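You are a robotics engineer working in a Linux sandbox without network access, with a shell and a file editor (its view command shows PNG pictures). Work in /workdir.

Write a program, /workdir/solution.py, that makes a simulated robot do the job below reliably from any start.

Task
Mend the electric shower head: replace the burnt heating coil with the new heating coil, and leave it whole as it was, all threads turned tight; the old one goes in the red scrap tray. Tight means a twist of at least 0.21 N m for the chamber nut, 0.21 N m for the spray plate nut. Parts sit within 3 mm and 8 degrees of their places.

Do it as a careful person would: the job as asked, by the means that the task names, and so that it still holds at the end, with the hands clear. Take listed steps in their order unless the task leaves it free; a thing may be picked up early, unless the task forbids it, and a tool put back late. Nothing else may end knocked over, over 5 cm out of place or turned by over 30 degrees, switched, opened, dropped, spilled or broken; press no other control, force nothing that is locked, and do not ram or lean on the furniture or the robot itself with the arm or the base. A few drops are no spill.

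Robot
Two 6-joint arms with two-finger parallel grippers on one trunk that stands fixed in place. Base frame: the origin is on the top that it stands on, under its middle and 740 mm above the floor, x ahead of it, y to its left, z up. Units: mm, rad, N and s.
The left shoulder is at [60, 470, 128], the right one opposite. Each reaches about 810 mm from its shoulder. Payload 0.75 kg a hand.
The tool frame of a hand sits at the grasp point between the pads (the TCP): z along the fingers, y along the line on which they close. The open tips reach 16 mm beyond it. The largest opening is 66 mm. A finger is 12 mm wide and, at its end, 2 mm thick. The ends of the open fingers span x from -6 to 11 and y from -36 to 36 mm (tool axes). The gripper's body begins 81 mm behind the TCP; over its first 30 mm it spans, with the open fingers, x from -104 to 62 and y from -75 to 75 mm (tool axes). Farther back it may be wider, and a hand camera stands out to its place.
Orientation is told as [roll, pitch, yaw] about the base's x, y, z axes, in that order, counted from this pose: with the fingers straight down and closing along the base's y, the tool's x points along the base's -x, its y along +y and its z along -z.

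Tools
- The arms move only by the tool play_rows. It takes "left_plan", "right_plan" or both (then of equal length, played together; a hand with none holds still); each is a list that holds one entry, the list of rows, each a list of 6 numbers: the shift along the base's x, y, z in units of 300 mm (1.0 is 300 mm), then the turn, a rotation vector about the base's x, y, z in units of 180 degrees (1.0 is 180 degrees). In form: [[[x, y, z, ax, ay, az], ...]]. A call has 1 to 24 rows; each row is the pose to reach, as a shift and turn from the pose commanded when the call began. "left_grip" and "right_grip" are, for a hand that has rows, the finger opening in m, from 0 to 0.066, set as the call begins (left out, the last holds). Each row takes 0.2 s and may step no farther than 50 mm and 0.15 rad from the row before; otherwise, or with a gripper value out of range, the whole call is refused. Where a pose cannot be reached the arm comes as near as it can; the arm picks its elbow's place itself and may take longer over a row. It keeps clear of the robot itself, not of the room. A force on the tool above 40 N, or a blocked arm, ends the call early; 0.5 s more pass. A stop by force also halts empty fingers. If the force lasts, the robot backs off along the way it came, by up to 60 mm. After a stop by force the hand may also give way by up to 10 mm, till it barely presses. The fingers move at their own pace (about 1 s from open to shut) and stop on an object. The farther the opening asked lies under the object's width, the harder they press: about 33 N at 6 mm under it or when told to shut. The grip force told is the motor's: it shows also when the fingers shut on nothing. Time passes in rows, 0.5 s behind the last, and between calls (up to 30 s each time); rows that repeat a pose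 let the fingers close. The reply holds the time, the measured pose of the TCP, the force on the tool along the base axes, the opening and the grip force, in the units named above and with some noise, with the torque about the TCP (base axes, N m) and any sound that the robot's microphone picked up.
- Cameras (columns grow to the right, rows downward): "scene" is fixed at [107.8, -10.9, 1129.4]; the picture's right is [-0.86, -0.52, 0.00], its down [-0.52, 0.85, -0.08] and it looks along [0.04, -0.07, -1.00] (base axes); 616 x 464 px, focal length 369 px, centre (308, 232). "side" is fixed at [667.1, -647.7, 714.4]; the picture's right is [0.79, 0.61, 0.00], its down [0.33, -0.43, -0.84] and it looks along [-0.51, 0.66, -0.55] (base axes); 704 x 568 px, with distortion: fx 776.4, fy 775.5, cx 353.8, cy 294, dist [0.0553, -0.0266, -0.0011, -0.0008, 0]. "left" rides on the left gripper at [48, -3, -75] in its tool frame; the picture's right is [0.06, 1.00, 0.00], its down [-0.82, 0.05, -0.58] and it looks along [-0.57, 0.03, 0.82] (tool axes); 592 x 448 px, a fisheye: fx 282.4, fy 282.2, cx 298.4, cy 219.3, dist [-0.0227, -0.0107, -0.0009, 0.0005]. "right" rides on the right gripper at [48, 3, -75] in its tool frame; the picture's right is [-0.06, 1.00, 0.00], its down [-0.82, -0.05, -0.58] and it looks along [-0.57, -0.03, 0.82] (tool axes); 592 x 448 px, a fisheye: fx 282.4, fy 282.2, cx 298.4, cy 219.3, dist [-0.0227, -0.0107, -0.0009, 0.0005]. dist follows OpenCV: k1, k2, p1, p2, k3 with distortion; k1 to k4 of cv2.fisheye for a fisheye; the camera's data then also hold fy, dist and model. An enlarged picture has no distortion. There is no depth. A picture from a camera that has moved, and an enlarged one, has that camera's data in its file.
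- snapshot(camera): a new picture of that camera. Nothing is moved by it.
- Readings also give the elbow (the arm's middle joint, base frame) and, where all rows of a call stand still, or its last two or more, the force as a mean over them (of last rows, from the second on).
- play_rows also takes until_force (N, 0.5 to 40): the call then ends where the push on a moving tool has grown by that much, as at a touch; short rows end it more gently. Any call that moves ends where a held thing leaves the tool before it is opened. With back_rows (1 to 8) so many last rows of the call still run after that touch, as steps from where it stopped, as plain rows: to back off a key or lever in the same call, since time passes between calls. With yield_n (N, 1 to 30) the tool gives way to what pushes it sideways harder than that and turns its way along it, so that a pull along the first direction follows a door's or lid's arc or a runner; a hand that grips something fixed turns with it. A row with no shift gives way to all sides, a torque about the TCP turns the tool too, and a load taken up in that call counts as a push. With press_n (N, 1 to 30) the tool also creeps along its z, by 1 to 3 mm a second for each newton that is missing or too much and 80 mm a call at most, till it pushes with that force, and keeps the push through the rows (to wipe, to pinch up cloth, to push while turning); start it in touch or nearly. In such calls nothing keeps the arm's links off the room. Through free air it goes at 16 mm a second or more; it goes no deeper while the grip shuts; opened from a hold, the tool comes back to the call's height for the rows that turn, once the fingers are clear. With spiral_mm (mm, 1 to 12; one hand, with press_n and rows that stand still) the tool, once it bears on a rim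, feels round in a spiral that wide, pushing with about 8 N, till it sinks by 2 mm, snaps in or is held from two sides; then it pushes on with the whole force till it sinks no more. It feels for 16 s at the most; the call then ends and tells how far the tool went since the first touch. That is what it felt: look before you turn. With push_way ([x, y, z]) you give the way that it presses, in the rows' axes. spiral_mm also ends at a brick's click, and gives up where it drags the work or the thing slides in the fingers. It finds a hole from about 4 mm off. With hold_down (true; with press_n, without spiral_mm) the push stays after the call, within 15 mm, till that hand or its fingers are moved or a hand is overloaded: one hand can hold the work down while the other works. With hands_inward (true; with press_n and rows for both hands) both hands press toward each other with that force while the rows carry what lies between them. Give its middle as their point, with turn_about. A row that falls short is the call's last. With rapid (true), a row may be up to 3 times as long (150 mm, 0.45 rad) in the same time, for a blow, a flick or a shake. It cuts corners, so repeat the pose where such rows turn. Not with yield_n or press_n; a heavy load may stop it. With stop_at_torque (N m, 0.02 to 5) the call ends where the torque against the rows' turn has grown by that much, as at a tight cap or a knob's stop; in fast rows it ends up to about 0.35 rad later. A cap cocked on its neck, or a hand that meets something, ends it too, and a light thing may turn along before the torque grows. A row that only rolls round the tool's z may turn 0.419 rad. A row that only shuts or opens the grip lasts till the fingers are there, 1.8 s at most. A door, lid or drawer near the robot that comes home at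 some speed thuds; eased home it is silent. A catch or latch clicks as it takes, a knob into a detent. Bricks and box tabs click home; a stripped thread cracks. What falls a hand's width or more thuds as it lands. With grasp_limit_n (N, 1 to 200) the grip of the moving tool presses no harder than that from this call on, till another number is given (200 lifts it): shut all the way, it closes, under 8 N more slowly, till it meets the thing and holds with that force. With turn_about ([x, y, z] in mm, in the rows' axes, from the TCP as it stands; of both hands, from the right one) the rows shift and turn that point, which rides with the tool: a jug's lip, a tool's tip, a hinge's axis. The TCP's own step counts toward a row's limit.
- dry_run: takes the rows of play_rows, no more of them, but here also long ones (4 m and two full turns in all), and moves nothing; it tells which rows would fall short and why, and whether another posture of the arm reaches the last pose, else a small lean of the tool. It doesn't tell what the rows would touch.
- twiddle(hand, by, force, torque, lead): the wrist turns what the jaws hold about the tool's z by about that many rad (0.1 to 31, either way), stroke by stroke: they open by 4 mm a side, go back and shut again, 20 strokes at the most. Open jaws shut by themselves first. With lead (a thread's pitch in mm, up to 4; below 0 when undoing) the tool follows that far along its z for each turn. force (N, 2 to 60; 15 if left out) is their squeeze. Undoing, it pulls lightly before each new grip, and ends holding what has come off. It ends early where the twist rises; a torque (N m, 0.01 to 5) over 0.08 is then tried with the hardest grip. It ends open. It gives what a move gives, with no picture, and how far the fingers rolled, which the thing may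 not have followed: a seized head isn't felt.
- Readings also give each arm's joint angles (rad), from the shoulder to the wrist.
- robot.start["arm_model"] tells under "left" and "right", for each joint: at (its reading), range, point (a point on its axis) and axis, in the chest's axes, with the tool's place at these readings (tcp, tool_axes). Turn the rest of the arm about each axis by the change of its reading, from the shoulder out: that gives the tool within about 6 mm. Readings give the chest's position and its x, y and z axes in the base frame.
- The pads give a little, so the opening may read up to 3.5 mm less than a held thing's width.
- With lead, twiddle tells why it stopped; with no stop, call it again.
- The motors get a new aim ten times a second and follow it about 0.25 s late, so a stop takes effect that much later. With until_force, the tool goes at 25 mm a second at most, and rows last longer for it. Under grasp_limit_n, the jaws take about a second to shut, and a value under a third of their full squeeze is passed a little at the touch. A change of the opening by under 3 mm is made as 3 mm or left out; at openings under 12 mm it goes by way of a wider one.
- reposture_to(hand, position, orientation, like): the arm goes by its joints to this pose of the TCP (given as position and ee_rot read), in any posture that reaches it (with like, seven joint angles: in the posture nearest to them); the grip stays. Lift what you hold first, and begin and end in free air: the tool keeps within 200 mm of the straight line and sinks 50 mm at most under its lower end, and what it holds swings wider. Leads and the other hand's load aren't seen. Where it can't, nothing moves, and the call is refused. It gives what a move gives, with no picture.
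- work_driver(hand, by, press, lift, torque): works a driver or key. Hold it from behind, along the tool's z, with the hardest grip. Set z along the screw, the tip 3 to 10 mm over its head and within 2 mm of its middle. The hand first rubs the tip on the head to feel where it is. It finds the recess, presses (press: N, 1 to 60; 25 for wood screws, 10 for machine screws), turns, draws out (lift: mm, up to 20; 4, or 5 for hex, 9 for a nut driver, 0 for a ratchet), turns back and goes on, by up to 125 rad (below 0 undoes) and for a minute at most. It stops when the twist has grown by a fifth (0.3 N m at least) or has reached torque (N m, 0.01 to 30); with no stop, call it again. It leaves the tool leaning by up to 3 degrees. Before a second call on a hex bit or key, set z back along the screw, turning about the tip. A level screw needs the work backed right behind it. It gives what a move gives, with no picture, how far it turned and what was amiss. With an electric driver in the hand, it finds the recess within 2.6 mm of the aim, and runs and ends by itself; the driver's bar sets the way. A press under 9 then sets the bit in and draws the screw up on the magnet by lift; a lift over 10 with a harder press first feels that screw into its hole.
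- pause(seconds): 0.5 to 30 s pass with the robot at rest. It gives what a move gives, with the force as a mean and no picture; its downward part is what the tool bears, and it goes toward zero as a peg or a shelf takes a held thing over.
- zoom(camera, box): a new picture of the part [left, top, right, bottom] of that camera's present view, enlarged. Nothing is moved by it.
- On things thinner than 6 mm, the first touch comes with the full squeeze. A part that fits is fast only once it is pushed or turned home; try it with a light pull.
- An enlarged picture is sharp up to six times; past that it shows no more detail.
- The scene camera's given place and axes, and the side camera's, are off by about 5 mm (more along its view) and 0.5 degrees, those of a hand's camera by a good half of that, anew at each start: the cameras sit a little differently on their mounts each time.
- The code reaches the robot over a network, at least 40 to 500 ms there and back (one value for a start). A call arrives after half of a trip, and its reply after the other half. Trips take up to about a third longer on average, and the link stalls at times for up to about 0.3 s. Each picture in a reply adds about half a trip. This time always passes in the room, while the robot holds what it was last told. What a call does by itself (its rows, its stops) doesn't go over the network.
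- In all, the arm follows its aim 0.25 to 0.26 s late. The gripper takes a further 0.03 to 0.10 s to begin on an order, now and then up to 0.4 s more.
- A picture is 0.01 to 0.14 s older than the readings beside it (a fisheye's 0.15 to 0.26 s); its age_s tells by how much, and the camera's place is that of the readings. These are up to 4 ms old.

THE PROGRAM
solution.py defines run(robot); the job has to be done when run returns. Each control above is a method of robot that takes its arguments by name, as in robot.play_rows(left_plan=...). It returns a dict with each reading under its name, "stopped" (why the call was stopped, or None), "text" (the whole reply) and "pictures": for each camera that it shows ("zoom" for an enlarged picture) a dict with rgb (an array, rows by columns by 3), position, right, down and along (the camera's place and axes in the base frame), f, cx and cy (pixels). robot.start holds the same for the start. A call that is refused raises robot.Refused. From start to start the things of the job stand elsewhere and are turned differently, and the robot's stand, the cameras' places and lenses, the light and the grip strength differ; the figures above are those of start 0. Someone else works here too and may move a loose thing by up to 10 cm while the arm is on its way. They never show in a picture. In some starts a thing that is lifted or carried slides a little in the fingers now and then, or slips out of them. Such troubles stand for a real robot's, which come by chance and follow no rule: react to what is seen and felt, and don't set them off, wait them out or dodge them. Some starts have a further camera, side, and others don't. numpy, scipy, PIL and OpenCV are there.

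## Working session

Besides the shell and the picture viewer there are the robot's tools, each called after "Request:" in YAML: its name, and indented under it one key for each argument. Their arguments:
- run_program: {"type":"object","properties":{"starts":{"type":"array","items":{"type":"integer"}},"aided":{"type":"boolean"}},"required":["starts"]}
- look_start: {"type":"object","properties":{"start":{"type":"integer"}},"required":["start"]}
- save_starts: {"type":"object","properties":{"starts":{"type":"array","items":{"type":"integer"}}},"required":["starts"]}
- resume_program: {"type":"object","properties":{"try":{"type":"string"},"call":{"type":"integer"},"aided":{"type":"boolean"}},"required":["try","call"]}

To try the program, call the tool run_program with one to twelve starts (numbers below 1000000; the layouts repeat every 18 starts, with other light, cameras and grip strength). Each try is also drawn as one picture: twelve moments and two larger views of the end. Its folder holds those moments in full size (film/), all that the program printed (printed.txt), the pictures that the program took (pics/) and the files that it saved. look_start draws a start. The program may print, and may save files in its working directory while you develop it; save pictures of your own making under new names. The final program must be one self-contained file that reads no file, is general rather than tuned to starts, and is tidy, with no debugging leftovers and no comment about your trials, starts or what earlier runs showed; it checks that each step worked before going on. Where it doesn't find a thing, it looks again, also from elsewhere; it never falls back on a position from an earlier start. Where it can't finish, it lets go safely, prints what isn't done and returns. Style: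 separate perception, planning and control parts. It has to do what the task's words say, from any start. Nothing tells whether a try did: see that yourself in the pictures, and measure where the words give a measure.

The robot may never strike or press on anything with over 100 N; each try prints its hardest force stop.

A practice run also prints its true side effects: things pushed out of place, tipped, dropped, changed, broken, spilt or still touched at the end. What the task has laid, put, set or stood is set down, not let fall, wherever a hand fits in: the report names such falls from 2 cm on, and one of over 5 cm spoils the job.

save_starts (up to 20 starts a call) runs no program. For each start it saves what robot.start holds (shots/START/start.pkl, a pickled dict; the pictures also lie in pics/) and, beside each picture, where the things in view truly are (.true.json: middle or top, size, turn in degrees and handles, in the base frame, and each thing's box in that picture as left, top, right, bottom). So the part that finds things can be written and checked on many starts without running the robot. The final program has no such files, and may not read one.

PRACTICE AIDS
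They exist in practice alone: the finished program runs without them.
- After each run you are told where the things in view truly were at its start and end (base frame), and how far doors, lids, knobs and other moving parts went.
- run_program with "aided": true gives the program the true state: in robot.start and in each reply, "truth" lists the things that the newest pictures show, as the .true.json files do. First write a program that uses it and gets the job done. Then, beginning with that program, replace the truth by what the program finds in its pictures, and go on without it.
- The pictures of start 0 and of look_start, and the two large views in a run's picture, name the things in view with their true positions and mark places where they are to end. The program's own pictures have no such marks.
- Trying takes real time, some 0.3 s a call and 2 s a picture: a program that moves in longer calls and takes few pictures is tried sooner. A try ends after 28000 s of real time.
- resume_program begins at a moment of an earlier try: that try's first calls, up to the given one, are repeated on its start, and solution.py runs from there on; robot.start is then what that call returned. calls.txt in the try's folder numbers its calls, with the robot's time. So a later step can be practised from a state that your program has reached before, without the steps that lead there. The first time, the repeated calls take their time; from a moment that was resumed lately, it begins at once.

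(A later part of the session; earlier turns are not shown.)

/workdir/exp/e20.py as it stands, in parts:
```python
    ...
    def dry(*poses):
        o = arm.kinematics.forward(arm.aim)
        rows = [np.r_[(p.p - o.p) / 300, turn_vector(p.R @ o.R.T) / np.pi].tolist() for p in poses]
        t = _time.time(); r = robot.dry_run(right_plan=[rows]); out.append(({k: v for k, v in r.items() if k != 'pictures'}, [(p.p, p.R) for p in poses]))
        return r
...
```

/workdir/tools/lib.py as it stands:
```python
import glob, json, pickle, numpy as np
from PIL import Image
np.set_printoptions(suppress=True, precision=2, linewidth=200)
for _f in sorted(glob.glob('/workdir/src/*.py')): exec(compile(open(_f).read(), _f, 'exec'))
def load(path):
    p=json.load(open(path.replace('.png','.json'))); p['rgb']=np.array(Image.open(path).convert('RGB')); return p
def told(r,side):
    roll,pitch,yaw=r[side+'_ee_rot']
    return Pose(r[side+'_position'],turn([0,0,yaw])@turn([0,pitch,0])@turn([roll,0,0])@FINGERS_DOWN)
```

```bash
cd /workdir && for s in 2 8; do echo == $s; grep -v "^\[.*fit " runs/026_start$s/trace.txt | cut -c1-260 | sed -n 18,60p; done
```

```text
== 2
[39 55s] reach(L <128.0 5.2 135.0 y159 t0.0>) miss [-0.6 -0.4 0.5]
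[41 58s] clasp(L 28) L@<127.9 5.1 135.3 y159 t0.8> w29 {body 136 7 0-129 y15 t0}
[48 74s] let_go(L) L@<159.7 8.8 135.8 y42 t0.2> w66
[48 74s] carry_head <160.1 9.0 0.0 y-102 t0.0>{body 166 12 0-128 y-102 t0}
[51 79s] find_part(view spray plate <160.1 9.0 116.0 y0 t0.0> 25) = <159.2 9.3 116.4 y-12 t0.0> {plate 166 12 90-116 y168 t0}
[52 79s] find_pipe((view) [159.3 9.3 0.0]) = -1.8 {body 166 12 0-128 y-102 t0}
[73 116s] calibrate(R doubt=3) = True <160.8 10.8 0.0 y-103 t0.0> q[56.2 0.6 -5.5 -82.5 -44.4 46.5] foot[-1.1 -1.1 -2.8] cam[0.1 0.9 -2.5]{body 166 12 0-128 y-102 t0}
[73 116s] ===== 2 stand the new coil ready
[78 127s] find_places(view new coil [150.0 0.0 0.0] 420.0) = ([24.8 -314.9 20.0]) {new 30 -317 -7-42 y170 t93}
[78 127s] let_go(L) L@<301.9 470.2 322.9 y-180 t0.7> w66
[85 141s] fit_coil((view,view) [24.8 -314.9 20.0]) = <30.1 -342.7 16.3 y-18 t91.6> {new 30 -317 -7-42 y170 t93}
[85 141s] free_spot(R 19 [36.1 -323.6 16.8] ..) = [-42.0 -288.0 0.0]
[86 142s]   <play_rows> ["right hand out of reach, approached as far as the arm can: row 3 (row 3: the arm would meet the robot's body; short by 7.0 mm and 0.052 rad)"]
[86 142s] ##### TROUBLE the right hand was stopped: out of reach
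[86 142s] >unload(R)
[86 142s] unload
[86 142s] let_go(R) R@<30.2 -320.4 93.7 y-115 t0.2> w66
[88 146s] restate_aim(R) R@<30.4 -322.4 191.9 y-115 t0.3> w66
[90 154s] >unload(L)
[90 154s] unload
[90 154s] let_go(L) L@<301.9 470.2 322.9 y-180 t0.7> w66
[90 154s] ===== 2 stand the new coil ready
[90 154s] let_go(L) L@<301.9 470.2 322.9 y-180 t0.7> w66
[97 167s] fit_coil((view,view) [36.1 -323.6 16.8]) = <30.2 -342.7 16.3 y-18 t91.7> {new 30 -317 -7-42 y170 t93}
[97 167s] free_spot(R 19 [36.2 -323.7 16.9] ..) = [-42.0 -288.0 0.0]
[98 168s]   <play_rows> ["right hand out of reach, approached as far as the arm can: row 2 (row 2: the arm would meet the robot's body; short by 8.0 mm and 0.07 rad)"]
[98 168s] ##### TROUBLE the right hand was stopped: out of reach
[98 168s] >unload(R)
[98 168s] unload
[98 168s] let_go(R) R@<34.0 -324.3 105.3 y-123 t0.2> w66
[100 171s] restate_aim(R) R@<35.6 -325.6 192.5 y-123 t0.4> w66
[102 179s] >unload(L)
[102 179s] unload
[102 179s] let_go(L) L@<301.9 470.2 322.9 y-180 t0.7> w66
[102 179s] ===== 2 stand the new coil ready
[102 179s] let_go(L) L@<301.9 470.2 322.9 y-180 t0.7> w66
[109 192s] fit_coil((view,view) [36.2 -323.7 16.9]) = <30.3 -342.8 16.3 y-18 t91.6> {new 30 -317 -7-42 y170 t93}
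[109 192s] free_spot(R 19 [36.3 -323.7 16.8] ..) = [-42.0 -288.0 0.0]
[110 193s]   <play_rows> ["right hand out of reach, approached as far as the arm can: row 2 (row 2: the arm would meet the robot's body; short by 9.0 mm and 0.07 rad)"]
[110 193s] ##### TROUBLE the right hand was stopped: out of reach
[110 193s] >unload(R)
[110 193s] unload
[110 193s] let_go(R) R@<35.9 -325.5 105.6 y-123 t0.1> w66
== 8
[38 69s] reach(L <149.0 94.9 135.0 y167 t0.0>) miss [0.1 0.5 -0.6]
[40 72s] clasp(L 28) L@<149.1 94.7 133.8 y167 t0.7> w29 {body 157 97 0-128 y27 t0}
[46 88s] let_go(L) L@<160.0 8.6 134.3 y38 t0.5> w66
[46 88s] carry_head <160.4 9.6 0.0 y-102 t0.0>{body 168 13 0-128 y-101 t0}
[49 93s] find_part(view spray plate <160.4 9.6 116.0 y0 t0.0> 25) = <159.6 8.6 116.1 y-12 t0.2> {plate 168 12 90-116 y169 t0}
[50 93s] find_pipe((view) [159.7 8.6 0.0]) = -1.78 {body 168 13 0-128 y-101 t0}
[71 138s] calibrate(R doubt=3) = True <160.8 11.1 0.0 y-102 t0.0> q[28.9 4.2 -0.8 -17.8 -30.4 -1.5] foot[-0.8 -1.7 -1.5] cam[-1.7 -3.8 2.4]{body 168 13 0-128 y-101 t0}
[71 138s] ===== 2 stand the new coil ready
[75 148s] find_places(view new coil [150.0 0.0 0.0] 420.0) = ([15.4 -151.8 20.0]) {new 17 -149 -3-52 y35 t19}
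[75 148s] let_go(L) L@<299.5 470.2 320.4 y-180 t0.5> w66
[82 163s] fit_coil((view,view) [15.4 -151.8 20.0]) = <7.4 -151.7 43.5 y1 t20.2> {new 17 -149 -3-52 y35 t19}
[82 163s] free_spot(R 19 [13.9 -154.1 24.7] ..) = [-42.0 -216.0 0.0]
[83 166s]   <play_rows> ["right hand out of reach, approached as far as the arm can: row 8 (row 8: the arm would meet the robot's body; short by 5.0 mm and 0.157 rad)"]
[83 166s] ##### TROUBLE the right hand was stopped: out of reach
[83 166s] >unload(L)
[83 166s] unload
[83 166s] let_go(L) L@<299.5 470.2 320.4 y-180 t0.5> w66
[83 166s] >unload(R)
[83 166s] unload
[83 166s] let_go(R) R@<-1.4 -146.3 106.7 y-98 t15.3> w66
[85 170s] restate_aim(R) R@<-2.9 -143.1 192.7 y-97 t15.0> w66
[87 178s] ===== 2 stand the new coil ready
[87 178s] let_go(L) L@<299.5 470.2 320.4 y-180 t0.5> w66
[94 193s] fit_coil((view,view) [13.9 -154.1 24.7]) = <7.4 -151.9 43.8 y1 t20.1> {new 17 -149 -3-52 y35 t19}
[94 193s] free_spot(R 19 [13.9 -154.3 25.0] ..) = [-42.0 -216.0 0.0]
[95 196s]   <play_rows> ["right hand out of reach, approached as far as the arm can: row 7 (row 7: the arm would meet the robot's body; short by 2.0 mm and 0.052 rad)"]
[95 196s] ##### TROUBLE the right hand was stopped: out of reach
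[95 196s] >unload(L)
[95 196s] unload
[95 196s] let_go(L) L@<299.5 470.2 320.4 y-180 t0.5> w66
[95 196s] >unload(R)
[95 196s] unload
[95 196s] let_go(R) R@<-2.0 -146.0 107.0 y-97 t14.9> w66
[97 200s] restate_aim(R) R@<-4.5 -141.7 191.6 y-97 t14.8> w66
[99 208s] ===== 2 stand the new coil ready
[99 208s] let_go(L) L@<299.5 470.2 320.4 y-180 t0.5> w66
[106 223s] fit_coil((view,view) [13.9 -154.3 25.0]) = <7.3 -151.5 43.2 y1 t20.5> {new 17 -149 -3-52 y35 t19}
[106 223s] free_spot(R 19 [13.8 -153.9 24.5] ..) = [-42.0 -216.0 0.0]
[107 226s]   <play_rows> ["right hand out of reach, approached as far as the arm can: row 7 (row 7: the arm would meet the robot's body; short by 2.0 mm and 0.052 rad)"]
[107 226s] ##### TROUBLE the right hand was stopped: out of reach
[107 226s] >unload(L)
[107 226s] unload
[107 226s] let_go(L) L@<299.5 470.2 320.4 y-180 t0.5> w66
```

```bash
cd /workdir && sed -E 's/^\[[^]]*\] //' runs/027_start2/trace.txt | sed -E 's/the arm would meet the robot.s body/BODY/g; s/ would fall short//g; s/nothing was moved[^|]*\|//' | cut -c1-230; python3 -c "
import pickle
d=pickle.load(open('runs/027_start2/dry.pkl','rb'))
print(d[0][0]); print(d[9][0])"
```

```text
base 130 0 right hand: row 7, 8 (row 7: BODY; short by 8.0 mm and 0.0 rad; no clear posture reaches the last pose from here; it does with the tool turned by [-0.157, -0.209, 0.0] rad about the base axes)
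base 130 0.8 right hand: row 4, 5, 6, 7, 8 (row 4: BODY; short by 9.0 mm and 0.0 rad; no clear posture reaches the last pose from here)
base 130 -0.8 right hand: row 4, 5, 6, 7, 8 (row 4: BODY; short by 8.0 mm and 0.0 rad; no clear posture reaches the last pose from here)
base 130 1.57 right hand: row 2, 3, 4, 5, 6, 7, 8 (row 2: joint 6 at its end (1 is at the shoulder); short by 2.0 mm and 1.623 rad; no clear posture reaches the last pose from here)
base 130 -1.57 right hand: row 4, 5, 6, 7, 8 (row 4: BODY; short by 8.0 mm and 0.0 rad; no clear posture reaches the last pose from here)
base 130 2.4 right hand: row 2, 3, 4, 5, 6, 7, 8 (row 2: joint 6 at its end (1 is at the shoulder); short by 2.0 mm and 0.768 rad; no clear posture reaches the last pose from here)
base 148 0 every row is in reach
base 148 0.8 right hand: row 5, 6, 7, 8 (row 5: BODY; short by 18.0 mm and 0.0 rad; no clear posture reaches the last pose from here; it does with the tool turned by [-0.506, -0.105, 0.0] rad about the base axes)
base 148 -0.8 right hand: row 6, 7, 8 (row 6: BODY; short by 16.0 mm and 0.0 rad; no clear posture reaches the last pose from here; it does with the tool turned by [-0.524, -0.087, 0.0] rad about the base axes)
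base 148 1.57 right hand: row 2, 3, 4, 5, 6, 7, 8 (row 2: joint 6 at its end (1 is at the shoulder); short by 2.0 mm and 1.623 rad; no clear posture reaches the last pose from here)
base 148 -1.57 right hand: row 4, 5, 6, 7, 8 (row 4: BODY; short by 6.0 mm and 0.0 rad; no clear posture reaches the last pose from here)
base 148 2.4 right hand: row 2, 3, 4, 5, 6, 7, 8 (row 2: joint 6 at its end (1 is at the shoulder); short by 2.0 mm and 0.785 rad; no clear posture reaches the last pose from here; it does with the tool turned by [-0.262, -0.052, 
base 165 0 every row is in reach
base 165 0.8 right hand: row 7, 8 (row 7: BODY; short by 16.0 mm and 0.0 rad; no clear posture reaches the last pose from here; it does with the tool turned by [-0.14, -0.209, 0.0] rad about the base axes)
base 165 -0.8 right hand: row 7, 8 (row 7: BODY; short by 5.0 mm and 0.0 rad; no clear posture reaches the last pose from here; it does with the tool turned by [-0.157, -0.209, 0.0] rad about the base axes)
base 165 1.57 right hand: row 2, 3, 4, 5, 6, 7, 8 (row 2: joint 6 at its end (1 is at the shoulder); short by 2.0 mm and 1.623 rad; no clear posture reaches the last pose from here; it does with the tool turned by [-0.157, -0.209,
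base 165 -1.57 right hand: row 6, 7, 8 (row 6: BODY; short by 9.0 mm and 0.0 rad; no clear posture reaches the last pose from here; it does with the tool turned by [-0.262, -0.052, 0.0] rad about the base axes)
base 165 2.4 right hand: row 2, 3, 4, 5, 6, 7, 8 (row 2: joint 6 at its end (1 is at the shoulder); short by 1.0 mm and 0.803 rad; another posture of the arm reaches the last pose)
base 185 0 every row is in reach
base 185 0.8 every row is in reach
base 185 -0.8 every row is in reach
base 185 1.57 right hand: row 2, 3, 4, 5, 6, 7, 8 (row 2: joint 6 at its end (1 is at the shoulder); short by 2.0 mm and 1.623 rad; no clear posture reaches the last pose from here; it does with the tool turned by [-0.157, -0.209,
base 185 -1.57 every row is in reach
base 185 2.4 right hand: row 2, 3, 4, 5, 6, 7, 8 (row 2: joint 6 at its end (1 is at the shoulder); short by 1.0 mm and 0.803 rad; another posture of the arm reaches the last pose)
{'stopped': None, 'text': 'right hand: row 2, 3, 4, 5, 6, 7, 8 (row 2: joint 6 at its end (1 is at the shoulder); short by 1.0 mm and 0.803 rad; another posture of the arm reaches the last pose)', 'right hand': 'row 2, 3, 4, 5, 6,
pole 0 47 right hand: row 8, 9, 10, 11, 12, 13 (row 8: BODY; short by 12.0 mm and 0.0 rad; no clear posture reaches the last pose from here; it does with the tool turned by [-0.209, 0.157, 0.0] rad about the base axes)
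pole 0 168 every row is in reach
pole 0.8 47 right hand: row 12, 13 (row 12: BODY; short by 5.0 mm and 0.0 rad; no clear posture reaches the last pose from here)
pole 0.8 168 right hand: row 10, 11, 12, 13 (row 10: BODY; short by 5.0 mm and 0.0 rad; no clear posture reaches the last pose from here; it does with the tool turned by [0.157, 0.209, 0.0] rad about the base axes)
pole 1.57 47 right hand: row 2, 3, 4, 5, 6, 7, 8, 9, 10, 11, 12, 13 (row 2: joint 6 at its end (1 is at the shoulder); short by 52.0 mm and 1.623 rad; no clear posture reaches the last pose from here)
pole 1.57 168 right hand: row 2, 3, 4, 5, 6, 7, 8, 9, 10, 11, 12, 13 (row 2: joint 6 at its end (1 is at the shoulder); short by 11.0 mm and 1.623 rad; another posture of the arm reaches the last pose)
{'stopped': None, 'text': "right hand would fall short: row 7, 8 (row 7: the arm would meet the robot's body; short by 8.0 mm and 0.0 rad; no clear posture reaches the last pose from here; it does with the tool turned by [-0.157, -0.209, 0.0] rad about the base axes)", 'right hand would fall short': "row 7, 8 (row 7: the arm would meet the robot's body; short by 8.0 mm and 0.0 rad; no clear posture reaches the last pose from here; it does with the tool turned by [-0.157, -0.209, 0.0] rad about the base axes)", 'truth': [{'name': 'shower head body', 'centre': [157.0, 13.0, 64.0], 'size': [120.0, 166.0, 128.0], 'yaw': -75.0, 'tilt': 0, 'foot_top_z': [0.0, 128.0]}, {'name': 'spreader bowl', 'centre': [135.0, 7.0, 74.0], 'size': [110.0, 110.0, 55.0], 'yaw': -75.0, 'tilt': 0, 'foot_top_z': [46.0, 101.0]}, {'name': 'spray plate', 'centre': [135.0, 7.0, 103.0], 'size': [110.0, 110.0, 26.0], 'yaw': -75.0, 'tilt': 0, 'foot_top_z': [90.0, 116.0]}, {'name': 'new heating coil', 'centre': [30.0, -317.0, 17.0], 'size':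 [38.0, 36.0, 40.0], 'yaw': 170.0, 'tilt': 93, 'foot_top_z': [-7.0, 42.0]}, {'name': 'spray plate nut', 'centre': [135.0, 7.0, 123.0], 'size': [30.0, 29.0, 14.0], 'yaw': -75.0, 'tilt': 0, 'foot_top_z': [116.0, 130.0]}, {'name': 'scrap tray', 'top': [234.0, -273.0, 4.0], 'size': [124.0, 94.0], 'yaw': -101.0}, {'name': 'red scrap tray', 'centre': [234.0, -273.0, 13.0], 'size': [130.0, 100.0, 25.0], 'yaw': -101.0, 'tilt': 0, 'foot_top_z': [0.0, 25.0]}, {'name': 'shower head leaflet', 'centre': [442.0, -99.0, 133.0], 'size': [420.0, 193.0, 265.0], 'yaw': -91.0, 'tilt': 0, 'foot_top_z': [0.0, 265.0]}, {'name': 'spare coil board', 'centre': [71.0, -230.0, 5.0], 'size': [120.0, 100.0, 9.0], 'yaw': -108.0, 'tilt': 0, 'foot_top_z': [0.0, 9.0]}]}
{'stopped': None, 'text': 'right hand would fall short: row 2, 3, 4, 5, 6, 7, 8 (row 2: joint 6 at its end (1 is at the shoulder); short by 2.0 mm and 1.623 rad; no clear posture reaches the last pose from here)', 'right hand would fall short': 'row 2, 3, 4, 5, 6, 7, 8 (row 2: joint 6 at its end (1 is at the shoulder); short by 2.0 mm and 1.623 rad; no clear posture reaches the last pose from here)', 'truth': [{'name': 'shower head body', 'centre': [157.0, 13.0, 64.0], 'size': [120.0, 166.0, 128.0], 'yaw': -75.0, 'tilt': 0, 'foot_top_z': [0.0, 128.0]}, {'name': 'spreader bowl', 'centre': [135.0, 7.0, 74.0], 'size': [110.0, 110.0, 55.0], 'yaw': -75.0, 'tilt': 0, 'foot_top_z': [46.0, 101.0]}, {'name': 'spray plate', 'centre': [135.0, 7.0, 103.0], 'size': [110.0, 110.0, 26.0], 'yaw': -75.0, 'tilt': 0, 'foot_top_z': [90.0, 116.0]}, {'name': 'new heating coil', 'centre': [30.0, -317.0, 17.0], 'size': [38.0, 36.0, 40.0], 'yaw': 170.0, 'tilt': 93, 'foot_top_z': [-7.0, 42.0]}, {'name': 'spray plate nut', 'centre': [135.0, 7.0, 123.0], 'size': [30.0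, 29.0, 14.0], 'yaw': -75.0, 'tilt': 0, 'foot_top_z': [116.0, 130.0]}, {'name': 'scrap tray', 'top': [234.0, -273.0, 4.0], 'size': [124.0, 94.0], 'yaw': -101.0}, {'name': 'red scrap tray', 'centre': [234.0, -273.0, 13.0], 'size': [130.0, 100.0, 25.0], 'yaw': -101.0, 'tilt': 0, 'foot_top_z': [0.0, 25.0]}, {'name': 'shower head leaflet', 'centre': [442.0, -99.0, 133.0], 'size': [420.0, 193.0, 265.0], 'yaw': -91.0, 'tilt': 0, 'foot_top_z': [0.0, 265.0]}, {'name': 'spare coil board', 'centre': [71.0, -230.0, 5.0], 'size': [120.0, 100.0, 9.0], 'yaw': -108.0, 'tilt': 0, 'foot_top_z': [0.0, 9.0]}]}
```

```bash
cd /workdir && python3 - <<'E'
import json,glob,numpy as np
for S in range(18):
    TR={}
    for f in glob.glob(f'shots/{S}/pics/*.true.json'):
        d=json.load(open(f))
        for t in (d if isinstance(d, list) else d.get('things', d.get('truth', []))): TR[t['name']]=t
    c=TR['new heating coil']; b=TR['shower head body']; tr=TR['red scrap tray']; bd=TR['spare coil board']
    side = np.sign(tr['centre'][1]); sh=np.array([60,470*side])
    print(S,'coil',c['centre'],'yaw',c['yaw'],'tilt',c['tilt'],'r_sh %.0f r_pole %.0f'%(np.hypot(*(np.array(c['centre'][:2])-sh)),np.hypot(*c['centre'][:2])),'board',bd['centre'],bd['size'],bd['yaw'],'tray',tr['centre'][:2],'r %.0f'%np.hypot(*(np.array(tr['centre'][:2])-sh)),'head',b['centre'][:2],b['yaw'])
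E
```

```text
0 coil [232.0, 243.0, 29.0] yaw 145.0 tilt 0 r_sh 285 r_pole 336 board [210.0, 250.0, 5.0] [120.0, 100.0, 9.0] 123.0 tray [21.0, 266.0] r 208 head [205.0, 53.0] 88.0
1 coil [88.0, -242.0, 29.0] yaw 135.0 tilt 0 r_sh 230 r_pole 258 board [57.0, -195.0, 5.0] [120.0, 100.0, 9.0] -59.0 tray [215.0, -243.0] r 275 head [124.0, 131.0] -97.0
2 coil [30.0, -317.0, 17.0] yaw 170.0 tilt 93 r_sh 156 r_pole 318 board [71.0, -230.0, 5.0] [120.0, 100.0, 9.0] -108.0 tray [234.0, -273.0] r 263 head [157.0, 13.0] -75.0Traceback (most recent call last):
  File "<stdin>", line 7, in <module>
KeyError: 'spare coil board'
```

```bash
cd /workdir && cat tools/calls.py; grep -n "reach(" runs/026_start9/trace.txt | cut -c1-200; grep -h "reach(" runs/026_start*/trace.txt | sed -E 's/.*miss \[(.*)\].*/\1/' | awk '{r=sqrt($1*$1+$2*$2); printf "%.1f/%.1f ", r, $3} END {print ""}'
```

```text
import sys
exec(open('/workdir/tools/lib.py').read())
run,a,b=sys.argv[1],int(sys.argv[2]),int(sys.argv[3])
D=pickle.load(open(f'/workdir/runs/{run}/log.pkl','rb')); S=D['start']
class Rb: start=dict(S,pictures=pickle.load(open('/workdir/shots/0/start.pkl','rb'))['pictures']); Refused=Exception
arms={s:Arm(Rb,s) for s in ('left','right')}; cmd={s:arms[s].kinematics.forward(arms[s].aim) for s in arms}
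for n,name,kw,r in D['log']:
    if name=='reposture_to':
        ro,p,y=kw['orientation']; cmd[kw['hand']]=Pose(kw['position'],turn([0,0,y])@turn([0,p,0])@turn([ro,0,0])@FINGERS_DOWN)
    if name!='play_rows': continue
    s='left' if 'left_plan' in kw else 'right'; rows=kw[s+'_plan'][0]; x=np.array(rows[-1]); A=arms[s]; A._read(r)
    cmd[s]=Pose(cmd[s].p+300*x[:3],turn(np.pi*x[3:])@cmd[s].R); T=told(r,s)
    if A.stopped: cmd[s]=T
    if a<=n<=b:
        aim=A.kinematics.inverse(cmd[s],A.q)
        print(n,s[0],len(rows),'cmd',cmd[s].p.round(1),'told',T.p,'trail',((A.q-aim)*1000).round(0),'F',np.round(r[s+'_force']),'w',A.width,{k:v for k,v in kw.items() if 'plan' not in k},(A.stopped or '')[:40],r.get('heard') or '')
25:[38 70s] reach(L <156.3 0.9 135.0 y168 t0.0>) miss [-0.7 -0.3 1.0]
47:[89 190s] reach(R <144.5 -81.2 36.0 y-102 t120.0> across=1.5 height=2 tries=3) miss [0.7 -0.1 -0.7]
54:[100 214s] reach(L <157.9 9.6 135.0 y-60 t0.0> across=0.6) miss [-0.1 -0.5 0.8]
72:[127 316s] reach(L <157.9 9.6 141.0 y103 t0.0>) miss [-0.0 -0.2 4.1]
0.1/-0.8 0.2/0.3 0.4/0.4 0.4/-1.0 0.4/0.2 0.6/-0.3 0.3/-0.3 0.4/0.2 0.4/-0.7 0.6/0.1 1.7/4.3 0.7/0.7 0.4/0.1 0.6/0.2 0.5/-0.3 0.2/-0.0 0.5/0.1 1.3/0.9 0.5/-0.4 0.8/0.5 1.5/0.3 0.0/-0.9 0.6/-1.3 0.7/0.5 0.3/-0.7 0.6/0.2 0.5/-0.8 0.3/-0.3 0.6/-0.7 0.7/0.5 0.0/0.5 0.6/-0.1 0.5/0.4 0.1/-0.2 0.9/-0.5 0.4/-1.2 0.5/1.0 0.5/0.4 0.3/-0.1 0.9/-0.7 0.2/-0.3 0.4/-0.6 0.5/-0.6 0.8/1.0 0.7/-0.7 0.5/0.8 0.2/4.1 
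```

```bash
cd /workdir && python3 tools/calls.py 026_start9 116 130 | cut -c1-200; python3 tools/calls.py 026_start9 94 101 | cut -c1-200; grep -n "reach(" runs/026_start13/trace.txt | tail -1 | cut -c1-200
```

```text
116 l 19 cmd [171.1   7.2 146.6] told [170.2   8.1 138.8] trail [  1.  13.   5.  -6.  -0. -14.] F [ 1. -5.  3.] w 28.8 {'left_grip': 0.0}  
117 l 19 cmd [171.    7.2 146.6] told [171.3   8.6 138.7] trail [ 1. 13.  6. -0.  0.  7.] F [ 0. -2.  1.] w 43.7 {'left_grip': 0.044}  
118 l 5 cmd [169.1   6.3 144.7] told [169.5   7.3 138.5] trail [ 1. 10.  4.  1.  0.  2.] F [ 1. -3.  3.] w 43.7 {}  
119 l 19 cmd [169.2   6.3 144.7] told [170.2   7.4 139.1] trail [  2.  10.   2.   1.   2. -12.] F [ 1. -5.  6.] w 28.8 {'left_grip': 0.0}  
120 l 19 cmd [169.1   6.3 144.7] told [170.    7.7 137.3] trail [ 2. 11.  7.  0. -1.  6.] F [ 2. -0.  0.] w 43.7 {'left_grip': 0.044}  
121 l 19 cmd [169.2   6.3 144.7] told [170.    7.8 137.5] trail [ 2. 11.  7.  0. -1. -7.] F [-2.  5. -0.] w 28.6 {'left_grip': 0.0}  
122 l 12 cmd [169.2   6.1 144.7] told [169.8   7.3 137.4] trail [ 2. 12.  6. -1. -1.  4.] F [ 1. -2.  2.] w 43.6 {'left_grip': 0.044}  
123 l 5 cmd [171.4   6.  160.8] told [170.3   6.7 142.9] trail [-3. 35.  4.  1.  4.  3.] F [ 1. -6. -0.] w 43.6 {}  
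124 l 5 cmd [169.2   6.8 162.7] told [170.3   7.  144.3] trail [ 2. 36.  5.  1. -1. -1.] F [ 2. -7. -0.] w 43.6 {}  
125 l 5 cmd [168.5   7.7 163.2] told [170.    6.7 146.9] trail [ 2. 35. -2.  1.  0. -2.] F [  2. -10.  -0.] w 43.6 {}  
126 l 5 cmd [167.8  12.1 157. ] told [168.6  12.2 141.5] trail [ 1. 33.  0.  1.  3. -3.] F [  3. -11.   0.] w 43.6 {}  
127 l 5 cmd [169.1   5.4 156.6] told [169.6   7.6 149. ] trail [ 1.  8. 13.  1. -3. -1.] F [-1.  8. -3.] w 43.6 {}  
128 l 1 cmd [169.1   5.4 156.6] told [169.5   7.4 149. ] trail [ 1.  9. 12.  1. -3. -0.] F [-1.  3.  0.] w 28.1 {'grasp_limit_n': 25.0, 'left_grip': 0.0}  
129 l 2 cmd [169.1   5.4 156.6] told [169.5   7.3 149. ] trail [ 2.  8. 13.  0. -6. -1.] F [-1.  2.  1.] w 28.1 {}  
130 l 9 cmd [168.9   6.9 186.5] told [169.4   8.2 166.1] trail [ 1. 31. 18.  1. -6.  1.] F [ 0. -2. -4.] w 28.1 {}  
94 l 6 cmd [170.7  11.1 175.7] told [169.8  11.3 171.4] trail [ 1.  7.  4. -5. -0. -2.] F [-0. -1.  4.] w 66.1 {}  
96 l 10 cmd [170.6  11.2 175.7] told [170.3  12.1 168.6] trail [ 1. 11.  6. -3.  0.  6.] F [-0.  2.  0.] w 66.1 {}  
98 l 8 cmd [167.6   6.4 140.6] told [168.    7.9 136.4] trail [ 3.  6.  4. -4.  2. -1.] F [ 0. -1.  2.] w 66.1 {}  
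99 l 5 cmd [170.7   4.5 147.2] told [168.7   6.8 139.1] trail [-2.  5. 19. -3. -8.  5.] F [-2.  9. -2.] w 66.1 {}  
100 l 5 cmd [171.6   5.4 148.8] told [169.5   7.3 139.6] trail [-2.  9. 17. -4. -8.  5.] F [-2.  7. -2.] w 66.1 {}  
101 l 1 cmd [171.6   5.4 148.8] told [170.2   6.3 141. ] trail [-2. 11.  8. -1. -3.  6.] F [-2.  4.  0.] w 28.6 {'grasp_limit_n': 200.0, 'left_grip': 0.0}  
72:[136 288s] reach(R <194.4 -8.9 141.0 y-104 t0.0>) miss [-0.1 0.7 0.7]
```

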